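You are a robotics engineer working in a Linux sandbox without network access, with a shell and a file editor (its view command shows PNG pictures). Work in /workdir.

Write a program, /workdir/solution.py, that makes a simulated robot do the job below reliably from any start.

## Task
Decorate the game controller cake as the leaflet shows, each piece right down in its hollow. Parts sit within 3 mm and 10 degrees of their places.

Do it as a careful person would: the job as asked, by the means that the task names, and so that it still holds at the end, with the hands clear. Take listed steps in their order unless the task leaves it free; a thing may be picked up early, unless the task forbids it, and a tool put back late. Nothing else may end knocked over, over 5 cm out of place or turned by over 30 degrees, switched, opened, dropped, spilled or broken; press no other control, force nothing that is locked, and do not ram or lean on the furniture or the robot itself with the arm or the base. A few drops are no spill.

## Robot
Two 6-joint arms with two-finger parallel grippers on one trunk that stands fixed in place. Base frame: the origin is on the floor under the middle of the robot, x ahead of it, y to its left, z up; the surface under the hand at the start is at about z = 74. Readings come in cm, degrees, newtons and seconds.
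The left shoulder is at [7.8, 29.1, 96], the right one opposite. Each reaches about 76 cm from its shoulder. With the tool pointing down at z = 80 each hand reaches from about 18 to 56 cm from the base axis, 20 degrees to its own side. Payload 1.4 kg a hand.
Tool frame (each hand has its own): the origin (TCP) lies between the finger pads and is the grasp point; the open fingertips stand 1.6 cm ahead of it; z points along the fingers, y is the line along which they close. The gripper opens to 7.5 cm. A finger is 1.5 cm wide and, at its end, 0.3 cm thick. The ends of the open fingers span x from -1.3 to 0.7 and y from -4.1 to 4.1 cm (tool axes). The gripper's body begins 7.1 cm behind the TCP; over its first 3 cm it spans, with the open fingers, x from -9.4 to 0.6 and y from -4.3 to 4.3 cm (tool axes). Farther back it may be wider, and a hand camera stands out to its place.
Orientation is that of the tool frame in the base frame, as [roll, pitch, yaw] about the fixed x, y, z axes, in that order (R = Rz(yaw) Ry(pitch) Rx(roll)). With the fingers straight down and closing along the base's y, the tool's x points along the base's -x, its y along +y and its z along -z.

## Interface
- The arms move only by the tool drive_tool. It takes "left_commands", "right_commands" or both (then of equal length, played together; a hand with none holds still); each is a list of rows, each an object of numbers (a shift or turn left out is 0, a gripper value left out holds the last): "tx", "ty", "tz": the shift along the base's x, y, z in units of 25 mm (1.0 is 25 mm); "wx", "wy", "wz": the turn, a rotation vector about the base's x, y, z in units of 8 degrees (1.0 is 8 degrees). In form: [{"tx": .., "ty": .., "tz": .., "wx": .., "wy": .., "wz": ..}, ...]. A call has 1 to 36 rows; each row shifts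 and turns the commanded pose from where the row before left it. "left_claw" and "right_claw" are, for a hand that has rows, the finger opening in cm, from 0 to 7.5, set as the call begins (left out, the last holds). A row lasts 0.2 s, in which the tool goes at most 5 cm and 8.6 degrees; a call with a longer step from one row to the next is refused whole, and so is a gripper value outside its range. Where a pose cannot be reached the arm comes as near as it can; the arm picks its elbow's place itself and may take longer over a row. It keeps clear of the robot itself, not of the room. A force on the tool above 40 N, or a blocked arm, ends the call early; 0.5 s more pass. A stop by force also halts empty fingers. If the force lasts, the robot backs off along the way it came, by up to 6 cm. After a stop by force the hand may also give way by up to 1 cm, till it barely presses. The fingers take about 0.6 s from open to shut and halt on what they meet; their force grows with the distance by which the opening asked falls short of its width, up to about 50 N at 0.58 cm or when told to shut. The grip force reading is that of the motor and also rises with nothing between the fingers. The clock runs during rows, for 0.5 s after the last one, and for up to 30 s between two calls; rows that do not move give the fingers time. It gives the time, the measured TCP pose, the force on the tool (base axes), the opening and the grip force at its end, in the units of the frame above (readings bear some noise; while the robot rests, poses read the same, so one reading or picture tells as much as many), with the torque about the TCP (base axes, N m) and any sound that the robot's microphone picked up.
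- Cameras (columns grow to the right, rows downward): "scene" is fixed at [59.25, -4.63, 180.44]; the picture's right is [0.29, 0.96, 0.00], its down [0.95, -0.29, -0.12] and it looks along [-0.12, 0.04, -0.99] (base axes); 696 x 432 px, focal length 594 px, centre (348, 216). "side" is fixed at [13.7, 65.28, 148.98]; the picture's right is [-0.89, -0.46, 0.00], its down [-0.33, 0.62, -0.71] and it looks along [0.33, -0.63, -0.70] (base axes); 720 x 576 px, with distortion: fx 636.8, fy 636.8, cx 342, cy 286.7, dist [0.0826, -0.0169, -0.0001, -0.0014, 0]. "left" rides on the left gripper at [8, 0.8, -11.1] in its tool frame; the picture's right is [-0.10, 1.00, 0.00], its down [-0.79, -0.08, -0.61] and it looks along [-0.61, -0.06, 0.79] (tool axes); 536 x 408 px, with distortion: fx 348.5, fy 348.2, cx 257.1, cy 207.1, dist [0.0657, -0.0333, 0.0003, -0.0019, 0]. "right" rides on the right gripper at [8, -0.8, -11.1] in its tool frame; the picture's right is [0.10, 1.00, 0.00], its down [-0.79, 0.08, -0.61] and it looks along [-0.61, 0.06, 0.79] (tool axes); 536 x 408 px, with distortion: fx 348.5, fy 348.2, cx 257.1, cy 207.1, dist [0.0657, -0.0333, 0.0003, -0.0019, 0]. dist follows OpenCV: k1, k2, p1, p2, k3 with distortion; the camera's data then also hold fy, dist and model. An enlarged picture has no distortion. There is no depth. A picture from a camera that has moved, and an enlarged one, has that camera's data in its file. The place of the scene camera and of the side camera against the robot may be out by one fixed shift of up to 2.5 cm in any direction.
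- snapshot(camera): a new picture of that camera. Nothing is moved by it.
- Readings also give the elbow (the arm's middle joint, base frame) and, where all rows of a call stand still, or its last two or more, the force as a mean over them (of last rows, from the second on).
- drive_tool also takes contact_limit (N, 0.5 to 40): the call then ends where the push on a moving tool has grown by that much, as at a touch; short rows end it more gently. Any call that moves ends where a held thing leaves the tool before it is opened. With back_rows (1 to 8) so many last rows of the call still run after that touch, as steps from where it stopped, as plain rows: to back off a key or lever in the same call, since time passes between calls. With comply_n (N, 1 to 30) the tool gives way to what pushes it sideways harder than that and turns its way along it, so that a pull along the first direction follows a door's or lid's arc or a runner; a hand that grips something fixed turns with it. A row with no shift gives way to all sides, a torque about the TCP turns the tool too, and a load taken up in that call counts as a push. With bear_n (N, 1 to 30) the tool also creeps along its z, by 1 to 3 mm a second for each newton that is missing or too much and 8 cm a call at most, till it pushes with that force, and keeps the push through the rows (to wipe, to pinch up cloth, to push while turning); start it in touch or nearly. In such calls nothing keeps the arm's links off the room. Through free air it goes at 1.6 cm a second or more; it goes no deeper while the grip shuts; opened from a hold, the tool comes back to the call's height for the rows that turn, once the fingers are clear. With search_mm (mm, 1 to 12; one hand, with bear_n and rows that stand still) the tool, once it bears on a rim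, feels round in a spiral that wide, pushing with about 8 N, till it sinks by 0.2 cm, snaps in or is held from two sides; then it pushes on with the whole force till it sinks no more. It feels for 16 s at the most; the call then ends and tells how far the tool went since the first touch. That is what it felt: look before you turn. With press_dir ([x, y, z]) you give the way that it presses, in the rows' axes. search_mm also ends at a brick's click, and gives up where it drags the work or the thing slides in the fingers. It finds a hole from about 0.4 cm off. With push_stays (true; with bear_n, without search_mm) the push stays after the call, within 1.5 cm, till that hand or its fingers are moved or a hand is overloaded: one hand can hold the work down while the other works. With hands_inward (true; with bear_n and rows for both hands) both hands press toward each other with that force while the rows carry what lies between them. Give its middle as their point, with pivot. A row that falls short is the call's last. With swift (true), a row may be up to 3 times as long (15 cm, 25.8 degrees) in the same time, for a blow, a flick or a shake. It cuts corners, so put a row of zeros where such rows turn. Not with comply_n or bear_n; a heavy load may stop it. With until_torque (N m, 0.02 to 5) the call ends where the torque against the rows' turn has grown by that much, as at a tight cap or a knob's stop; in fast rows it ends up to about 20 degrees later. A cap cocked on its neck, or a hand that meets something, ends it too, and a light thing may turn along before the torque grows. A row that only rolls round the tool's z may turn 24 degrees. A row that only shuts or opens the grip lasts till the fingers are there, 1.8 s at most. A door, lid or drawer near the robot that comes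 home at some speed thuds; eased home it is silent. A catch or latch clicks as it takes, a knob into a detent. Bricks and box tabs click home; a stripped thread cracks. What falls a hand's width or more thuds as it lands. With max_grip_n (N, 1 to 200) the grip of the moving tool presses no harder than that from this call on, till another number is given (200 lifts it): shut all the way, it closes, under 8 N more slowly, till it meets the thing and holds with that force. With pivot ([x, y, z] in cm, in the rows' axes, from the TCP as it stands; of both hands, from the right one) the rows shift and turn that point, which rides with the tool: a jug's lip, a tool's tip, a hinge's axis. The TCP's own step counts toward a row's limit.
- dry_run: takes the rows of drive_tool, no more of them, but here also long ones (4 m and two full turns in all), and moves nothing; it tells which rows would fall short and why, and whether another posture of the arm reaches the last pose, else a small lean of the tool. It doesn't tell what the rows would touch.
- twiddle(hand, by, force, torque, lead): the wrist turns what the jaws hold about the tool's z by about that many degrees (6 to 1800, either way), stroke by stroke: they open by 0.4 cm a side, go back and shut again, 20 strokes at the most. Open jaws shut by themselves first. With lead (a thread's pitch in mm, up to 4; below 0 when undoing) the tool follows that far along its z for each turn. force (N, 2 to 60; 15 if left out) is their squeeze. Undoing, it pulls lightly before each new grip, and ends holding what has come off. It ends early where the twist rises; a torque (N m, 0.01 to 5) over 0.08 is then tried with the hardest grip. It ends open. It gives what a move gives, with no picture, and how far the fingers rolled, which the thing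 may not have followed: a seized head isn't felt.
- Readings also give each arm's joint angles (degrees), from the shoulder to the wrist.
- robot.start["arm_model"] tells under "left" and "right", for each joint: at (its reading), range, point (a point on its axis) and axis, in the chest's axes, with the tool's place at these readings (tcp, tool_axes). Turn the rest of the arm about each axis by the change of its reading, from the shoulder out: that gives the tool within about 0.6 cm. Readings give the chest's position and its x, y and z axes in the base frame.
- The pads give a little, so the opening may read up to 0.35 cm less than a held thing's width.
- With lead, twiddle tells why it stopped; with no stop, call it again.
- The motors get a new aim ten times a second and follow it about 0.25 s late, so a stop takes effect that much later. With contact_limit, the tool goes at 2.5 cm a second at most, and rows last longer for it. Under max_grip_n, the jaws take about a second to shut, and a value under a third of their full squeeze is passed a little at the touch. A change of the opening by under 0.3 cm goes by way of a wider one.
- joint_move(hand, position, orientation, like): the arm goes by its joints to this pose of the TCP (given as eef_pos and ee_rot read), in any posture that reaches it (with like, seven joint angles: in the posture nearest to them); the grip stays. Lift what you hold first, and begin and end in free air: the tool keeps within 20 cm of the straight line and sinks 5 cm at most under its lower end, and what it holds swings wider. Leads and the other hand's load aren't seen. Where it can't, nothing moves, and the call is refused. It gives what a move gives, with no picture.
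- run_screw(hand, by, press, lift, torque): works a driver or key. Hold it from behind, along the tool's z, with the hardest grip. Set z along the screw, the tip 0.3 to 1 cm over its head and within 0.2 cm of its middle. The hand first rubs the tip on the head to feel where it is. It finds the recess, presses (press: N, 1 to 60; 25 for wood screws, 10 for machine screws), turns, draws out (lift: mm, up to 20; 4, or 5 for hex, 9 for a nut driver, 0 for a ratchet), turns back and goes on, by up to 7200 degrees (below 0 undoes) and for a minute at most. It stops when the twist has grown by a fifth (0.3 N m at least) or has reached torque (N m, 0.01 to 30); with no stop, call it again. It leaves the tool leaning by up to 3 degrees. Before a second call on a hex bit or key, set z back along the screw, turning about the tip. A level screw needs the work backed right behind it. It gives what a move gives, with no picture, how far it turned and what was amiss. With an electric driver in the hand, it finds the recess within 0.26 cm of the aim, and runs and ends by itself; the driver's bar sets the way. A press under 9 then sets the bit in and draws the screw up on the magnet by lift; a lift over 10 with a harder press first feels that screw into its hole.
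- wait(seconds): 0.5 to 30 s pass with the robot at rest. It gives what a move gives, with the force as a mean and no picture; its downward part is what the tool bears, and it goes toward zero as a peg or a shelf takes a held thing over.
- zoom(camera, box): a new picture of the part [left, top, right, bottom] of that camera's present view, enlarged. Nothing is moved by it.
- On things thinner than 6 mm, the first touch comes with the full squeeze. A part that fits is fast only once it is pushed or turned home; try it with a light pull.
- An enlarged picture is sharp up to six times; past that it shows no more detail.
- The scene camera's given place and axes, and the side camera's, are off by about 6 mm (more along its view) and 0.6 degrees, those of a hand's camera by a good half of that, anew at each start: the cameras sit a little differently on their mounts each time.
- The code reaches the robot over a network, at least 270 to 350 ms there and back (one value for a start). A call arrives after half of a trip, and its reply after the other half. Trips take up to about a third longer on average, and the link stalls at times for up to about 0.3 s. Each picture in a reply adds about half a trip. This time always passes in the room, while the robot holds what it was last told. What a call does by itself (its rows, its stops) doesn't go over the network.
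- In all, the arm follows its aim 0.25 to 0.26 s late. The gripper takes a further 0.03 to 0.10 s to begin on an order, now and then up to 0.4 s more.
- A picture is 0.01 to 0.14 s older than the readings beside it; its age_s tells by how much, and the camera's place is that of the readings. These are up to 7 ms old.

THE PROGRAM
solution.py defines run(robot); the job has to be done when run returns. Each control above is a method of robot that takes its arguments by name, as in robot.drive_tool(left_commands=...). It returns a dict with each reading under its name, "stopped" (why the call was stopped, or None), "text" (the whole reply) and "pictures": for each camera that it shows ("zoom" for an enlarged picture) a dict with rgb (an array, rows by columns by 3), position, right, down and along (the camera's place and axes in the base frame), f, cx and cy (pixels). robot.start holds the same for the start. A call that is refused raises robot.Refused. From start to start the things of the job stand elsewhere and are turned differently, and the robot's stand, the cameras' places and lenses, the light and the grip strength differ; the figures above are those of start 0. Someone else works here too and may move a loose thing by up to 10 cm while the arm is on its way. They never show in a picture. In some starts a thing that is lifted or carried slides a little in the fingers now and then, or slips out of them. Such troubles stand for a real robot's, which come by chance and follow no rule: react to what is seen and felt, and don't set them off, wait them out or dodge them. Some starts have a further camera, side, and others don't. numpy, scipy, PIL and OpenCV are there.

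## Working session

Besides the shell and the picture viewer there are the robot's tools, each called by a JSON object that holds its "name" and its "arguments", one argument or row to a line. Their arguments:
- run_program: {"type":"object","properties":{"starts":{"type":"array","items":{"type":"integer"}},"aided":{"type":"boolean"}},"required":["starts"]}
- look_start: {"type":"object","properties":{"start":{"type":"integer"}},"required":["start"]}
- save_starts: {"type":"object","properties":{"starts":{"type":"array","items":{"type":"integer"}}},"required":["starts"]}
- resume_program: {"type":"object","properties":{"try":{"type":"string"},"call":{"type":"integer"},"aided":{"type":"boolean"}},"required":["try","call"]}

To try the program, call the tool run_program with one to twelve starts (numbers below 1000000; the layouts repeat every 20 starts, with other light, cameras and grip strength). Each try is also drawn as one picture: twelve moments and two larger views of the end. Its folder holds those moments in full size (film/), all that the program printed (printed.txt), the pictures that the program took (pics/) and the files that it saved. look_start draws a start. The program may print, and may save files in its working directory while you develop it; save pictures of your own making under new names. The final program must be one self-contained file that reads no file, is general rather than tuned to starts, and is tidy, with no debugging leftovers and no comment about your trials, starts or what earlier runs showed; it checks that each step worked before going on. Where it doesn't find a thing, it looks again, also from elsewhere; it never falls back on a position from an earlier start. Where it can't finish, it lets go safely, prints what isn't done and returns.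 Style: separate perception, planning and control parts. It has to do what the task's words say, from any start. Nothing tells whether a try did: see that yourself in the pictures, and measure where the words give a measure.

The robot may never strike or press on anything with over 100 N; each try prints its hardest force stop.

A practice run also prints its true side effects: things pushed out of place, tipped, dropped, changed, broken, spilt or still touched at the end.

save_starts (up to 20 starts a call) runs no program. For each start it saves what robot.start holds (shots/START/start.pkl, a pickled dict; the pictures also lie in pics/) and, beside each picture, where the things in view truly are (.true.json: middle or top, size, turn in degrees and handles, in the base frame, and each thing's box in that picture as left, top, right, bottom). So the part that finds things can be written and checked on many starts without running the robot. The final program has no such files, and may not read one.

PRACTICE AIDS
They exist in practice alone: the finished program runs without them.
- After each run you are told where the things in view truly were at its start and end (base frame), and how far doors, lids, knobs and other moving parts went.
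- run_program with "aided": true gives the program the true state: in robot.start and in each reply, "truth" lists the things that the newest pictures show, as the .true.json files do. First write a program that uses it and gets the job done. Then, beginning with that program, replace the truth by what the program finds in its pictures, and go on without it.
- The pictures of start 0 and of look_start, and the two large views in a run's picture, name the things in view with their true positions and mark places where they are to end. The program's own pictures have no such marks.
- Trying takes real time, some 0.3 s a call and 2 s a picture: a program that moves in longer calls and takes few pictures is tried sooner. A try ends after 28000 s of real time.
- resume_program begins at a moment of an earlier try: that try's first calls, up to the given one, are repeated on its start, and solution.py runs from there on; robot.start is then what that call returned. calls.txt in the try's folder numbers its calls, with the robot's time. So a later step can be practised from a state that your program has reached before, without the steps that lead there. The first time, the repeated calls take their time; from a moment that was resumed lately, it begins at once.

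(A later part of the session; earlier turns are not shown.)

```bash
cd /workdir; for p in "20 yellow" "10 orange" "3 pink" "8 pink"; do set -- $p; echo == $p; grep -E "locate $2|seated\? $2|INJECT|===== $2" runs/030_start$1/log.txt | cut -c1-150; sed -n "/===== $2/,/seated/p" runs/030_start$1/log.txt | grep dest; done; cat tr.py
```

```text
== 20 yellow
[44|100] !!! INJECT flip yellow button
[44|100] locate yellow button [ 58.76 -37.16  74.6 ] tilt 180 s[0.92 0.84] clear el [59, 33] [1. 1.]
[121|337] ===== yellow button t 1443 cpu 154 sim 840
[127|361] !!! INJECT flip yellow button
[127|361] locate yellow button [31.49 -6.88 74.91] tilt 90 s[0.89 0.92] clear el [62, 33] [1. 1.]
[138|397] seated? yellow button [0.1  0.06 0.12] [ 2.3 -0.3  0.4] [0.88 0.91] 115 [0.9 0. ]
[162|476] seated? yellow button [-0.01 -0.03  0.15] [-0.  -0.1 -0. ] [0.81 0.54] 30 [0. 0.]
[124|348] dest [31.5  -7.5  74.87] tilt 103 LAYOVER bend 64 lean -25
[130|371] dest [53.45 -7.03 80.36] tilt 0 IN bend 46 lean -37
== 10 orange
[36|82] !!! INJECT flip orange button
[36|82] locate orange button [35.2  -2.46 74.93] tilt 180 s[0.8  0.87] clear el [62, 33] [0.9 1. ]
[110|300] ===== orange button t 1186 cpu 129 sim 706
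[116|324] !!! INJECT flip orange button
[116|324] locate orange button [ 38.77 -39.45  74.98] tilt 90 s[0.93 0.92] clear el [61, 24] [1. 1.]
[127|361] seated? orange button [-0.06 -0.03  0.1 ] [ 1.6  0.5 -0.3] [0.9  0.91] 112 [0.6 0. ]
[162|478] seated? orange button [-0.01  0.    0.12] [-0.5 -0.2  0. ] [0.77 0.78] 46 [0. 0.]
[291|824] seated? orange button [ 0.01 -0.01  0.11] [-0.2 -0.1  0.1] [0.77 0.79] 46 [0. 0.]
[113|311] dest [ 38.25 -38.75  74.97] tilt 103 LAYOVER bend 67 lean -22
[119|334] dest [53.37 -2.11 80.45] tilt 0 IN bend 47 lean -38
== 3 pink
[38|86] !!! INJECT flip pink button
[38|86] locate pink button [ 51.65 -11.77  75.79] tilt 180 s[0.91 0.88] clear el [56, 25] [1. 1.]
[93|246] ===== pink button t 1021 cpu 129 sim 628
[99|271] !!! INJECT flip pink button
[99|271] locate pink button [ 35.3  -17.72  74.91] tilt 90 s[0.9  0.83] clear el [62, 27] [1. 1.]
[110|305] seated? pink button [-0.07  0.05  0.12] [-0.2  1.2 -0.2] [0.93 0.67] 103 [0. 0.]
[150|438] seated? pink button [-0.01 -0.03  0.08] [-0.3  0.1  0. ] [0.81 0.68] 38 [0. 0.]
[96|258] dest [ 35.25 -17.5   75.02] tilt 103 LAYOVER bend 94 lean -26
[102|283] dest [37.7  -0.82 80.51] tilt 0 IN bend 73 lean -38
== 8 pink
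[40|91] !!! INJECT flip pink button
[40|91] locate pink button [ 37.5  -20.79  74.73] tilt 180 s[0.93 0.77] clear el [62, 25] [0.4 1. ]
[90|243] ===== pink button t 998 cpu 121 sim 619
[96|270] !!! INJECT flip pink button
[96|270] locate pink button [30.49  0.24 74.84] tilt 90 s[0.9  0.92] clear el [61, 26] [0.9 1. ]
[102|295] !!! INJECT flip pink button
[102|295] locate pink button [29.14 -6.24 74.77] tilt 0 s[0.88 0.85] clear el [61, 33] [1. 1.]
[111|321] seated? pink button [-0.04 -0.02  0.11] [ 0.1  0.6 -0.3] [0.85 0.87] 86 [ 0.  -0.5]
[186|552] seated? pink button [ 0.05 -0.03  0.07] [-0.2  0.   0.1] [0.76 0.  ] 21 [0. 0.]
[190|563] seated? pink button [ 0.06 -0.03  0.09] [ 0.1 -0.1  0. ] [0.8 0. ] 21 [0. 0.]
[93|255] dest [30.25  0.   74.82] tilt 103 LAYOVER bend 97 lean -27
[99|281] dest [28.75 -7.   74.83] tilt 13 LAYOVER bend 70 lean -25
[105|306] dest [56.   -1.57 80.31] tilt 0 IN bend 49 lean 32
from dev import *
# tr.py run name : how the true pose of a thing changed from picture to picture (aided runs)
d=pickle.load(open(sys.argv[1]+'/ev.pkl','rb'))
for name in sys.argv[2:]:
    last=None
    for n,T in sorted(d['truth'].items()):
        cur=sorted((tuple(t['centre']),t.get('yaw'),t.get('tilt')) for t in T if name in t['name'])
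        if cur and cur!=last: print(n,name,cur); last=cur
```

```bash
cd /workdir && ls && ls runs | tail -20 && wc -l src/*.py && cat build.sh
```

```text
__pycache__
bexp.sh
build.sh
data
dev.py
e_tmp.py
ed.py
exp
lay.py
mont.py
mv.py
mv2.py
mv3.py
mv4.py
mv5.py
mv6.py
pics
plot.py
runs
shots
solution.py
src
start0
t1.py
t10.py
t11.py
t12.py
t13.py
t14.py
t15.py
t16.py
t17.py
t18.py
t19.py
t2.py
t20.py
t21.py
t22.py
t23.py
t24.py
t25.py
t26.py
t27.py
t28.py
t29.py
t3.py
t30.py
t31.py
t32.py
t33.py
t34.py
t35.py
t36.py
t37.py
t38.py
t39.py
t4.py
t40.py
t41.py
t42.py
t43.py
t44.py
t45.py
t46.py
t47.py
t48.py
t49.py
t5.py
t50.py
t51.py
t52.py
t53.py
t54.py
t55.py
t56.py
t57.py
t58.py
t6.py
t7.py
t8.py
t9.py
tr.py
v0.py
view
027_start64
027_start68
028_start65
028_start71
028_start72
028_start74
028_start76
028_start78
028_start81
029_start80
029_start82
029_start83
029_start84
029_start87
029_start88
029_start90
030_start10
030_start20
030_start3
030_start8
   155 src/a_geometry.py
   189 src/b_models.py
   369 src/c_vision.py
   141 src/d_calibration.py
   461 src/e_scene.py
   363 src/g_planning.py
   224 src/h_control.py
   496 src/i_job.py
  2398 total
#!/bin/bash
# build.sh [final|verbose] [extra file]
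cd /workdir
if [ "$1" = final ]; then cat src/[a-z]_*.py > solution.py
else (echo "import os; os.environ['OMP_NUM_THREADS']=os.environ['OPENBLAS_NUM_THREADS']='1'"; cat src/[a-z]_*.py; [ "$1" = verbose ] && echo "VERBOSE=True" || echo "VERBOSE=False"; [ -n "$2" ] && cat $2; cat exp/devtail.py) > solution.py; fi
python -m py_compile solution.py && wc -l solution.py
```

```bash
cd /workdir && cat src/i_job.py
```

```text
# =====================================================================================================================
# The job: looking round, then picking, regrasping and setting in piece by piece, with a check after each step.
# =====================================================================================================================

# Poses of a hand for a look round, and for a wider one: distance and bearing from its base, height, lean and heading.
ROUND = ((25, 8, 25, 5, 8), (33, 4, 29, 15, 4), (37, -32, 28, 15, -15), (29, -42, 25, 5, -15), (19, 5, 24, -6, 5))
WIDER_ROUND = ROUND + ((42, -10, 30, 30, -10), (42, -30, 30, 30, -30), (22, -20, 26, 0, -20))
ENTERED = 0.28  # how far under the rim a piece has to be for being in its hollow
MISHAPS = (Setback, ValueError, cv2.error)  # a fit to a bad picture may fail in its arithmetic


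class Lookout:
    """Moves the arms about and keeps the scene up to date with their cameras."""

    def __init__(self, robot):
        self.arms = left, right = Arm(robot, "left"), Arm(robot, "right")
        left.other, right.other = right, left
        self.scene = None

    def rise(self, arm, planner, step=1.2):
        path = planner.ascent(arm, arm.angles)
        if len(path) > 1:
            arm.follow(path[:0:-3][::-1], step)

    def way(self, arm, goals, planner):
        """Corners of a clear way that the robot allows, to the first goal that has one; None if none has."""
        ways = (corners for goal in goals for corners in itertools.islice(planner.routes(arm, goal), 6))
        return next(filter(arm.can_follow, ways), None)

    def travel(self, arm, goals, planner):
        """Takes the arm to the first goal that it can get to, if need be by parking the other. Tells whether it did."""
        self.rise(arm, planner)
        corners = self.way(arm, goals, planner)
        if corners is None and not arm.other.piece:
            self.park(arm.other)
            corners = self.way(arm, goals, planner)
        if corners is not None:
            arm.swing(corners)
        return corners is not None

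    def park(self, arm):
        if self.scene is None:
            arm.swing([arm.home])
        elif np.abs(arm.angles - arm.home).max() > 3 * DEG:
            planner = Planner(self.scene, arm.piece)
            self.rise(arm, planner)
            corners = self.way(arm, [arm.home], planner)
            arm.swing([arm.kinematics.limited(raised(arm.angles, 10)), arm.home] if corners is None else corners)

    def make_room(self, arm, angles, gap):
        """Parks the other arm if it is idle and would be nearer than this to the arm at these angles."""
        if not arm.other.piece and gap_between(balls(arm.body, angles), balls(arm.other.body, arm.other.angles)) < gap:
            self.park(arm.other)

    def face(self, arm, planner, target, radius, cost, others=None):
        """Brings an empty hand's camera to a good place for seeing the target. Tells whether it did.

        `others` are the angles that the other arm is going to have, if it is at work.
        """
        if arm.opening < 7:
            self.rise(arm, planner)
            arm.spread(OPEN)
        goals = planner.viewpoints(arm, target, radius, cost, arm.other.home if others is None else others)
        if not len(goals):
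            return False
        self.make_room(arm, goals[0], 12)
        return np.abs(goals[0] - arm.angles).max() < 2 * DEG or self.travel(arm, goals[:6], planner)

    def peer(self, planner, target, radius, cost, span, far=False):
        """A view of the target by the nearer, or the farther, of the empty hands that can get to one."""
        for arm in sorted(self.arms, key=lambda arm: np.linalg.norm(target - arm.kinematics.base), reverse=far):
            if not arm.piece and self.face(arm, planner, target, radius, cost):
                return arm.look(target, span)
        raise Setback("neither hand can get a view")

    def survey(self):
        """Looks over the table and calibrates the hands on the cake, anew if that is moved. Returns the views."""
        for arm in self.arms:
            self.park(arm)
            arm.spread(OPEN)
        for stances in 2 * [ROUND] + 2 * [WIDER_ROUND]:
            views = self.look_round(stances)
            cake = self.calibrate(views, None)
            if cake is not None and self.cake_stayed(views):
                self.scene = Scene(cake, views)
                views += self.circle_cake()
                if self.cake_stayed(views):
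                    self.scene = Scene(self.calibrate(views, cake), views)
                    return views
        raise Setback("the cake is not to be seen, or doesn't stay where it is")

    def look_round(self, stances):
        """Both hands' views from these stances. At first, each camera is set right by the table and its fingers."""
        views = []
        for arm in self.arms:
            for stance in stances:
                arm.swing([arm.stance(*stance)])
                views.append(arm.look())
                if self.scene is None and arm.body.mount is arm.body.given_mount:
                    arm.body.tint = views[-1].wood_tint()
                    arm.body.fit_mount(arm.look(carry(arm.tool, [-EX])[0], 8.5))
            arm.swing([arm.home])
        return views

    def circle_cake(self):
        """Both hands' views of the cake, from close by and from several sides."""
        planner, middle, views = Planner(self.scene), self.scene.cake[:3, 3], []
        for arm in self.arms:
            toward = unit((middle - arm.kinematics.base) * [1, 1, 0])
            for heading, elevation in ((-65, 35), (-25, 62), (0, 30), (25, 55), (65, 35)):
                direction = about(2, heading * DEG) @ toward - np.tan(elevation * DEG) * EZ
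                if self.face(arm, planner, middle, 3, looking_along(direction, 30)):
                    views.append(arm.look(middle, 27))
            self.park(arm)
        return views

    def cake_stayed(self, views):
        """Tells whether a new view from the same place bears out the first of the views that shows the cake."""
        for view, before, _ in sightings(views, None):
            arm = next(arm for arm in self.arms if arm.body is view.body)
            arm.swing([view.posture[:6]])
            again = arm.look()
            arm.swing([arm.home])
            return shows_cake_again(again, before)
        return False

    def calibrate(self, views, cake):
        """Calibrates the arms on the cake, which is near the given pose if there is one. Returns its pose, if known."""
        bodies = [arm.body for arm in self.arms]
        for body in bodies:
            body.errors = Body.USUAL if cake is None else body.errors
        for _ in range(3 if cake is None else 2):
            found = list(sightings(views, cake))
            if not found:
                break
            best = max((fit for _, fit, _ in found), key=lambda fit: fit.support ** 2 * fit.seen)
            seen = [(view, inverse(view.pose) @ fit.place, information) for view, fit, information in found]
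            cake = calibrate(bodies, seen, best.place if cake is None else cake)
        for view in views:
            view.update()
        return cake

    def look_again(self):
        """Finds the cake and the boards anew, as they may have been moved. Returns the views of the table."""
        self.follow_cake()
        for arm in self.arms:
            self.park(arm)
            arm.spread(OPEN)
        views = self.look_round(ROUND)
        self.scene.furnish(views)
        return views

    def follow_cake(self):
        """Finds the cake anew, and takes what sits in it along."""
        scene = self.scene
        for arm in self.arms:
            self.park(arm)
        for far in (False, True):
            view = self.peer(Planner(scene), scene.cake[:3, 3], 4, looking_along(EX - 2 * EZ, 38), 40, far)
            fit, _ = find_cake(view, scene.cake[2, 3], view.covered)
            if fit.support > 0.4 and fit.seen > 60:
                move = difference(fit.place, scene.cake) * [1, 1, 0, 0, 0, 1]
                cake = nudged(scene.cake, move) if np.any(np.abs(move) > spreads(0.6, 1.5 * DEG)) else scene.cake
                for piece in scene.filled.values():
                    piece.pose = cake @ inverse(scene.cake) @ piece.pose
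                scene.cake = cake
                return

    def examine(self, piece):
        """Looks closely, from up to four sides, at where a piece is thought to be. Tells whether it is there."""
        scene, shape, offset = self.scene, piece.shape, abs(piece.shape.parts[0][:, 2].mean())
        highest = scene.ground()[cells(piece.pose[:3, 3])] + shape.size[2] / 2 + offset
        near = np.minimum(piece.pose[:3, 3], [np.inf, np.inf, highest])
        piece.pose, piece.sure = pose(piece.pose[:3, :3], near), False
        planner, views, seen, axis = Planner(scene, piece), [], {}, EZ
        for elevation in (60, 25, 45, 45):
            cost = looking_down(elevation, [near - view.pose[:3, 3] for view in views], axis=axis)
            span = 2 * shape.radius + 4 * offset + (3.5 if views else 6.5)
            views.append(self.peer(planner, near, shape.radius, cost, span))
            pixel = scene.pick_out(views[-1], piece.name, near, 2 + shape.radius)
            if pixel is not None:
                seen[views[-1]] = pixel
                near = meeting_point(seen, seen.values(), near)
            if 2 * len(seen) < len(views):
                break
            if len(views) > 1:
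                fit, clear = locate(scene, piece, views, near, 1 + offset)
                support = sorted(fit.supports)[-2]
                piece.pose, piece.sure, axis = fit.place, support > 0.45, fit.place[:3, 2] if shape is BUTTON else EZ
                if clear and support > 0.62:
                    break
        return piece.sure

    def take_stock(self, views):
        """Finds the pieces that the views show, and looks at each closely; then searches for those that are missing."""
        scene, wanted = self.scene, [hollow.piece for hollow in HOLLOWS]
        likely = {name: [place for place, _ in scene.candidates(views, name)] for name in PIECES}
        for name, places in likely.items():
            count = max(1, wanted.count(name))
            scene.pieces += [Thing(name, *PIECES[name], pose(position=place)) for place in places[:count]]
        left_to_right = sorted(scene.pieces, key=lambda piece: -piece.pose[1, 3])
        missing = [piece for piece in left_to_right if not self.confirm(piece)]
        views = self.look_again()
        for piece in missing:
            self.search(piece.name, piece.pose[:3, 3], views, 12 if piece.name in wanted else 1)

    def confirm(self, piece):
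        """Tells whether a close look finds the piece, and strikes it from the scene if not."""
        try:
            self.examine(piece)
        except MISHAPS as mishap:
            print(f"{piece.name}: {mishap}")
        if not piece.sure:
            self.scene.pieces.remove(piece)
        return piece.sure

    def search(self, name, near, views, looks):
        """Seeks a piece in the views, then with further looks: near a place, and wherever none has shown.

        Returns the piece, if it is found.
        """
        scene, tried = self.scene, []
        reach = np.min([np.linalg.norm(PLAN - arm.kinematics.base[:2], axis=-1) for arm in self.arms], 0)
        unseen = (scene.field & (reach < 68)) * (0.05 + np.exp(-(np.linalg.norm(PLAN - near[:2], axis=-1) / 12) ** 2))
        for number in range(looks + 1):
            if number:
                index = np.unravel_index(np.argmax(blurred(np.float32(unseen), 3 / CELL) * scene.field), unseen.shape)
                target, views = np.r_[PLAN[index], scene.ground()[index] + 1], []
                unseen *= np.where(np.linalg.norm(PLAN - target[:2], axis=-1) < 5, 0.3, 1)
                with suppress(Setback):
                    views = [self.peer(Planner(scene), target, 1, looking_along(-EZ, 32), 30, number % 3 == 0)]
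            for view in views:
                unseen *= np.where(scene.overlooked(view), 0.03 if number else 0.6, 1)
            for place, _ in scene.candidates(views, name)[:3]:
                if all(np.linalg.norm(place - other) > 2 for other in tried[-6:]):
                    tried.append(place)
                    scene.pieces.append(Thing(name, *PIECES[name], pose(position=place)))
                    if self.confirm(scene.pieces[-1]):
                        return scene.pieces[-1]
        return None


class Decorator(Lookout):
    """Takes the pieces to their hollows."""

    def __init__(self, robot):
        super().__init__(robot)
        self.tried, self.misfits = [], 0  # stances used for the present hollow; insertions tried with the present hold

    def spare(self, hollow):
        """A piece for the hollow, seen closely; None if none is to be found."""
        seat = (self.scene.cake @ hollow.seat())[:3, 3]
        loose = [piece for piece in self.scene.pieces
                 if piece.name == hollow.piece and piece not in self.scene.filled.values()]
        loose.sort(key=lambda piece: (piece.sure, np.linalg.norm(piece.pose[:3, 3] - seat)))
        if loose and (loose[0].sure or self.confirm(loose[0])):
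            return loose[0]
        found = self.search(hollow.piece, loose[0].pose[:3, 3] if loose else seat, self.look_again(), 14)
        return found or next(iter(loose[1:]), None)

    def approach(self, arm, angles, planner):
        """Takes the arm to where it can come straight down to these angles."""
        self.tried.append((arm, angles))
        self.make_room(arm, angles, ARM_GAP + 3)
        if not self.travel(arm, planner.ascent(arm, angles)[-1:], planner):
            self.tried += 2 * self.tried[-1:]
            raise Setback(f"there is no clear way for the {arm.side} arm")

    def pick(self, handling):
        """Picks up the piece. Returns the arm that holds it."""
        piece, choice = handling.piece, handling.choose_grasp()
        piece.sure = False
        if not choice:
            raise Setback(f"there is no way to grasp the {piece.name}")
        arm, angles, grasp = choice
        tool, width = arm.body.tool(angles), grasp.widths[0]
        self.rise(arm, handling)
        arm.spread(width + 2 * PICK_GAP)
        self.approach(arm, angles, handling)
        for part in (0.4, 0):
            tool = self.aim_at(arm, piece, tool)
            arm.slide(shifted(tool, part * (arm.tool[2, 3] - tool[2, 3]) * EZ), free=part > 0)
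        if np.linalg.norm(difference(tool, arm.tool)[:3]) > 0.7:
            self.look_again()
            raise Setback(f"the fingers are held up beside the {piece.name}")
        arm.trim(tool, spreads(0.1, 2.5 * DEG))
        hold = gripped(piece.shape, inverse(arm.tool) @ piece.pose)
        arm.shut()
        if not width - 0.5 < arm.opening < width + 0.3:
            arm.spread(width + 2 * PICK_GAP)
            raise Setback(f"the fingers missed the {piece.name}")
        arm.piece, arm.grasp, arm.hold, self.misfits = piece, grasp, hold, 0
        self.rise(arm, handling)
        self.check_hold(arm)
        return arm

    def aim_at(self, arm, piece, tool):
        """Looks at a piece that is about to be grasped. Returns the tool's pose for that, as it now needs to be."""
        scene, middle = self.scene, piece.pose[:3, 3]
        view = arm.look(middle, 2 * piece.shape.radius + 4)
        sight = scene.sight(view, piece, scene.ground()[cells(middle)])
        fit = refit(piece, piece.pose, [sight], firmness([0.3, 0.3, 0.1], np.array([1, 1, 3]) * DEG), 1.0, EZ)
        if fit.seen < 0.3 * len(silhouette(view, piece.shape, piece.pose)[0]):
            return tool
        move = difference(fit.place, piece.pose)
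        if fit.support < 0.45 or np.linalg.norm(move[:3]) > 1.0 or np.linalg.norm(move[3:]) > 10 * DEG:
            raise Setback(f"the {piece.name} is no longer where it was")
        tool = shifted(tool, move[:3]) if piece.shape.round else fit.place @ inverse(piece.pose) @ tool
        piece.pose = fit.place
        return tool

    def check_hold(self, arm):
        """Looks how the piece sits in the fingers."""
        view = arm.look((arm.tool @ arm.hold)[:3, 3], 2 * arm.piece.shape.radius + 2.5)
        firm = firmness([0.25, 0.08, 0.25], np.array([1.5, 5, 1.5]) * DEG, view.tool[:3, :3])
        fit = refit(arm.piece, view.tool @ arm.hold, [Sight(view, view.covered)], firm, 1.0, view.tool[:3, 1])
        if fit.support > 0.5:
            arm.hold = inverse(view.tool) @ fit.place

    def put_down(self, arm, handling, angles, place):
        """Leaves the held piece on the table, to be grasped anew."""
        piece, tool = arm.piece, arm.body.tool(angles)
        self.approach(arm, angles, handling)
        self.check_hold(arm)
        tips = carry(tool, gripper_points(arm.opening, 4))
        lowest = np.r_[carry(tool, arm.load_points()), tips - 0.2 * EZ][:, 2].min()
        tool = shifted(tool, (place[2, 3] - piece.shape.drop(place[:3, :3]) - lowest) * EZ)
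        arm.slide(shifted(tool, 1.5 * EZ))
        arm.slide(shifted(tool, -0.3 * EZ), 0.4, False)
        arm.ease()
        piece.pose = pose(nearest_rest(piece.shape, place[:3, :3])[0], (arm.tool @ arm.hold)[:3, 3])
        arm.spread(arm.opening + 2 * PICK_GAP + 0.1)
        self.rise(arm, handling)

    def measure(self, arm, hollow, anchors):
        """Sees with both cameras where the held piece is over the cake. Returns the cake's pose as the arm reads it."""
        scene, piece, views = self.scene, arm.piece, []
        target = carry(scene.cake, [(*hollow.place, piece.shape.size[2] / 2)])[0]
        for each in (arm, arm.other):
            piece.pose = anchors[arm].move @ arm.tool @ arm.hold
            views.append(anchors[each].set_right(each.look(target, 9 + piece.shape.size[2])))
        own, start = views[0], views[0].tool @ arm.hold
        covers = [own.gripper, views[1].mask(arm.parts(own.tool), 0.2)]
        sights = [Sight(view, cover | scene.hidden(view, start[:3, 3], scene.cake[2, 3], piece, False),
                        anchors[each].doubt, 0.3) for view, cover, each in zip(views, covers, (arm, arm.other))]
        firm = firmness(0.4, np.array([1.5, 4, 1.5]) * DEG, own.tool[:3, :3])
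        fit = refit(piece, start, sights, firm, 1.0, own.tool[:3, 1])
        if max(fit.supports) < 0.55:
            self.check_hold(arm)
            raise Setback(f"the {piece.name} doesn't show clearly in the fingers")
        linked = any(sight.doubt < 0.1 and support > 0.5 for sight, support in zip(sights, fit.supports))
        if not linked or self.misfits == 1 and any(sight.doubt == Anchor.UNKNOWN for sight in sights):
            self.follow_cake()
            raise Setback("the cake's hollows don't show where they were")
        arm.hold = inverse(own.tool) @ shifted(fit.place, fit.drifts[0])
        anchors[arm].move = fit.place @ inverse(arm.tool @ arm.hold)
        return inverse(anchors[arm].move) @ scene.cake

    def insert(self, arm, handling, angles, place):
        """Sets the held piece into its hollow while the other hand's camera watches, and lets go of it."""
        scene, hollow, piece, planned = self.scene, handling.hollow, arm.piece, arm.body.tool(angles)
        seat = pose((inverse(scene.cake) @ place)[:3, :3], hollow.seat()[:3, 3])
        target, anchors = carry(scene.cake, [(*hollow.place, 0.4)])[0], {each: Anchor(scene) for each in self.arms}
        self.misfits += 1
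        self.approach(arm, angles, handling)
        own_ray = target - (planned @ arm.body.mount)[:3, 3]
        self.face(arm.other, handling, target, 0.8, looking_down(32, [own_ray], 75), angles)
        inward = unit((arm.kinematics.base - target) * [1, 1, 0])
        bearings = (2 * self.misfits + np.array([-2, -1])) * 140 * DEG
        offsets = [0.02 * inward, *0.08 * about(2, bearings) @ inward]
        if not any(self.try_entering(arm, hollow, seat, anchors, planned, offset) for offset in offsets):
            raise Setback(f"the {piece.name} won't go into its hollow")
        piece.pose = scene.cake @ seat
        arm.spread(arm.opening + 2 * RELEASE_GAP + 0.1)
        self.rise(arm, handling, 0.5)
        views = [(anchor.set_right(each.look(piece.pose[:3, 3], 9 + piece.shape.size[2])), anchor.doubt)
                 for each, anchor in anchors.items()]
        seated = seated_pose(scene, piece, hollow, views)
        if seated is None:
            raise Setback(f"the {piece.name} doesn't seem to sit right")
        piece.pose, piece.sure, scene.filled[hollow] = seated, True, piece

    def try_entering(self, arm, hollow, seat, anchors, planned, offset):
        """Lines the held piece up over its hollow and lowers it. Tells whether it went in; lifts it again if not."""
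        shape = arm.piece.shape
        foot = pose(position=-shape.size[2] / 2 * seat[2, :3])
        tolerances = spreads([0.04, 0.04, 0.08], np.array([1.5, 1.5, 10 if shape.round else 2.6 / shape.radius]) * DEG)
        for look in range(4):
            cake = self.measure(arm, hollow, anchors)
            rim, frame = cake @ shifted(seat, hollow.depth * EZ) @ foot, arm.hold @ foot
            tool = rim @ inverse(frame)
            room = carry(inverse(cake) @ tool, gripper_points(arm.opening, 4))[:, 2].min()
            if room < min(hollow.depth, 1) - 0.22 or np.linalg.norm(difference(tool, planned)[3:]) > 10 * DEG:
                raise Setback(f"the {arm.piece.name} sits otherwise in the fingers than was planned for")
            start = arm.tool
            moves = arm.line_up(shifted(rim, offset - 0.1 * EZ), frame, tolerances)
            if moves <= look and np.linalg.norm(difference(arm.tool, start)[:3]) < 0.8:
                break

        def sunk():
            return difference(rim, arm.tool @ frame)[2]

        arm.dip(min(0.7, room) - sunk())
        for _ in range(2):
            if 0.12 < sunk() < min(hollow.depth, room) - 0.2:
                arm.slide(shifted(arm.tool, (sunk() - min(hollow.depth + 0.15, room)) * EZ), 0.25, False)
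        arm.ease()
        if sunk() > max(ENTERED, 0.4 * hollow.depth):
            return True
        arm.dip(-HOVER - sunk())
        return False

    def advance(self, hollow):
        """Takes a piece one move nearer to the hollow. Tells whether there is a piece to go on with."""
        for arm in self.arms:
            if arm.piece:
                arm.ease()
            if arm.adrift and not arm.other.piece:
                self.park(arm.other)
        arm = next((arm for arm in self.arms if arm.piece), None)
        piece = arm.piece if arm else self.spare(hollow)
        if piece is None:
            return False
        if not arm and lies_at(piece.shape, piece.pose, self.scene.cake @ hollow.seat(), 0.35):
            self.scene.filled[hollow] = piece
            return True
        handling = Handling(self.scene, self.arms, piece, hollow, self.tried)
        arm = arm or self.pick(handling)
        angles, place, final = handling.choose_destination(arm, self.misfits < 3)
        (self.insert if final else self.put_down)(arm, handling, angles, place)
        return True

    def fill(self, hollow):
        """Works at a hollow till its piece sits in it, or till too much has gone wrong."""
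        self.tried = []
        for _ in range(16):
            try:
                if hollow in self.scene.filled or not self.advance(hollow):
                    break
            except MISHAPS as mishap:
                print(f"{hollow.piece}: {mishap}")
        self.let_go(hollow)

    def let_go(self, hollow):
        """Puts down whatever is still held."""
        for arm in self.arms * 3:
            try:
                if arm.piece:
                    handling = Handling(self.scene, self.arms, arm.piece, hollow, self.tried)
                    self.put_down(arm, handling, *handling.refuge(arm))
            except MISHAPS as mishap:
                print(f"{hollow.piece}: {mishap}")

    def inspect(self):
        """Looks at the whole cake with each hand. A hollow whose piece doesn't show right in it counts as empty."""
        scene, middle, views = self.scene, self.scene.cake[:3, 3], []
        for arm in self.arms:
            direction = unit(middle - arm.kinematics.base) - 0.7 * EZ
            if self.face(arm, Planner(scene), middle, 4, looking_along(direction, 34)):
                anchor = Anchor(scene)
                views.append((anchor.set_right(arm.look(middle, 24)), anchor.doubt))
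            self.park(arm)
        for hollow, piece in list(scene.filled.items()):
            if views and seated_pose(scene, piece, hollow, views) is None:
                scene.filled.pop(hollow).sure = False

    def decorate(self):
        """Takes the leaflet's steps in their order, and within a step the hollows that are farther away first."""
        for _ in range(3):
            for step in STEPS:
                for hollow in sorted(step, key=lambda hollow: -(self.scene.cake @ hollow.seat())[0, 3]):
                    self.fill(hollow)
                if not all(hollow in self.scene.filled for hollow in step):
                    break
            else:
                self.inspect()
            if len(self.scene.filled) == len(HOLLOWS):
                return


def run(robot):
    job = Decorator(robot)
    for _ in range(3):
        try:
            if job.scene is None or not job.scene.pieces:
                job.take_stock(job.survey())
            job.decorate()
            break
        except MISHAPS as mishap:
            print(f"Interrupted: {mishap}")
    for arm in 2 * job.arms:
        with suppress(*MISHAPS):
            job.park(arm)
    undone = [hollow.piece for hollow in HOLLOWS if job.scene is None or hollow not in job.scene.filled]
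    print("Not in place: " + ", ".join(undone) if undone else "All pieces are in place.")
```

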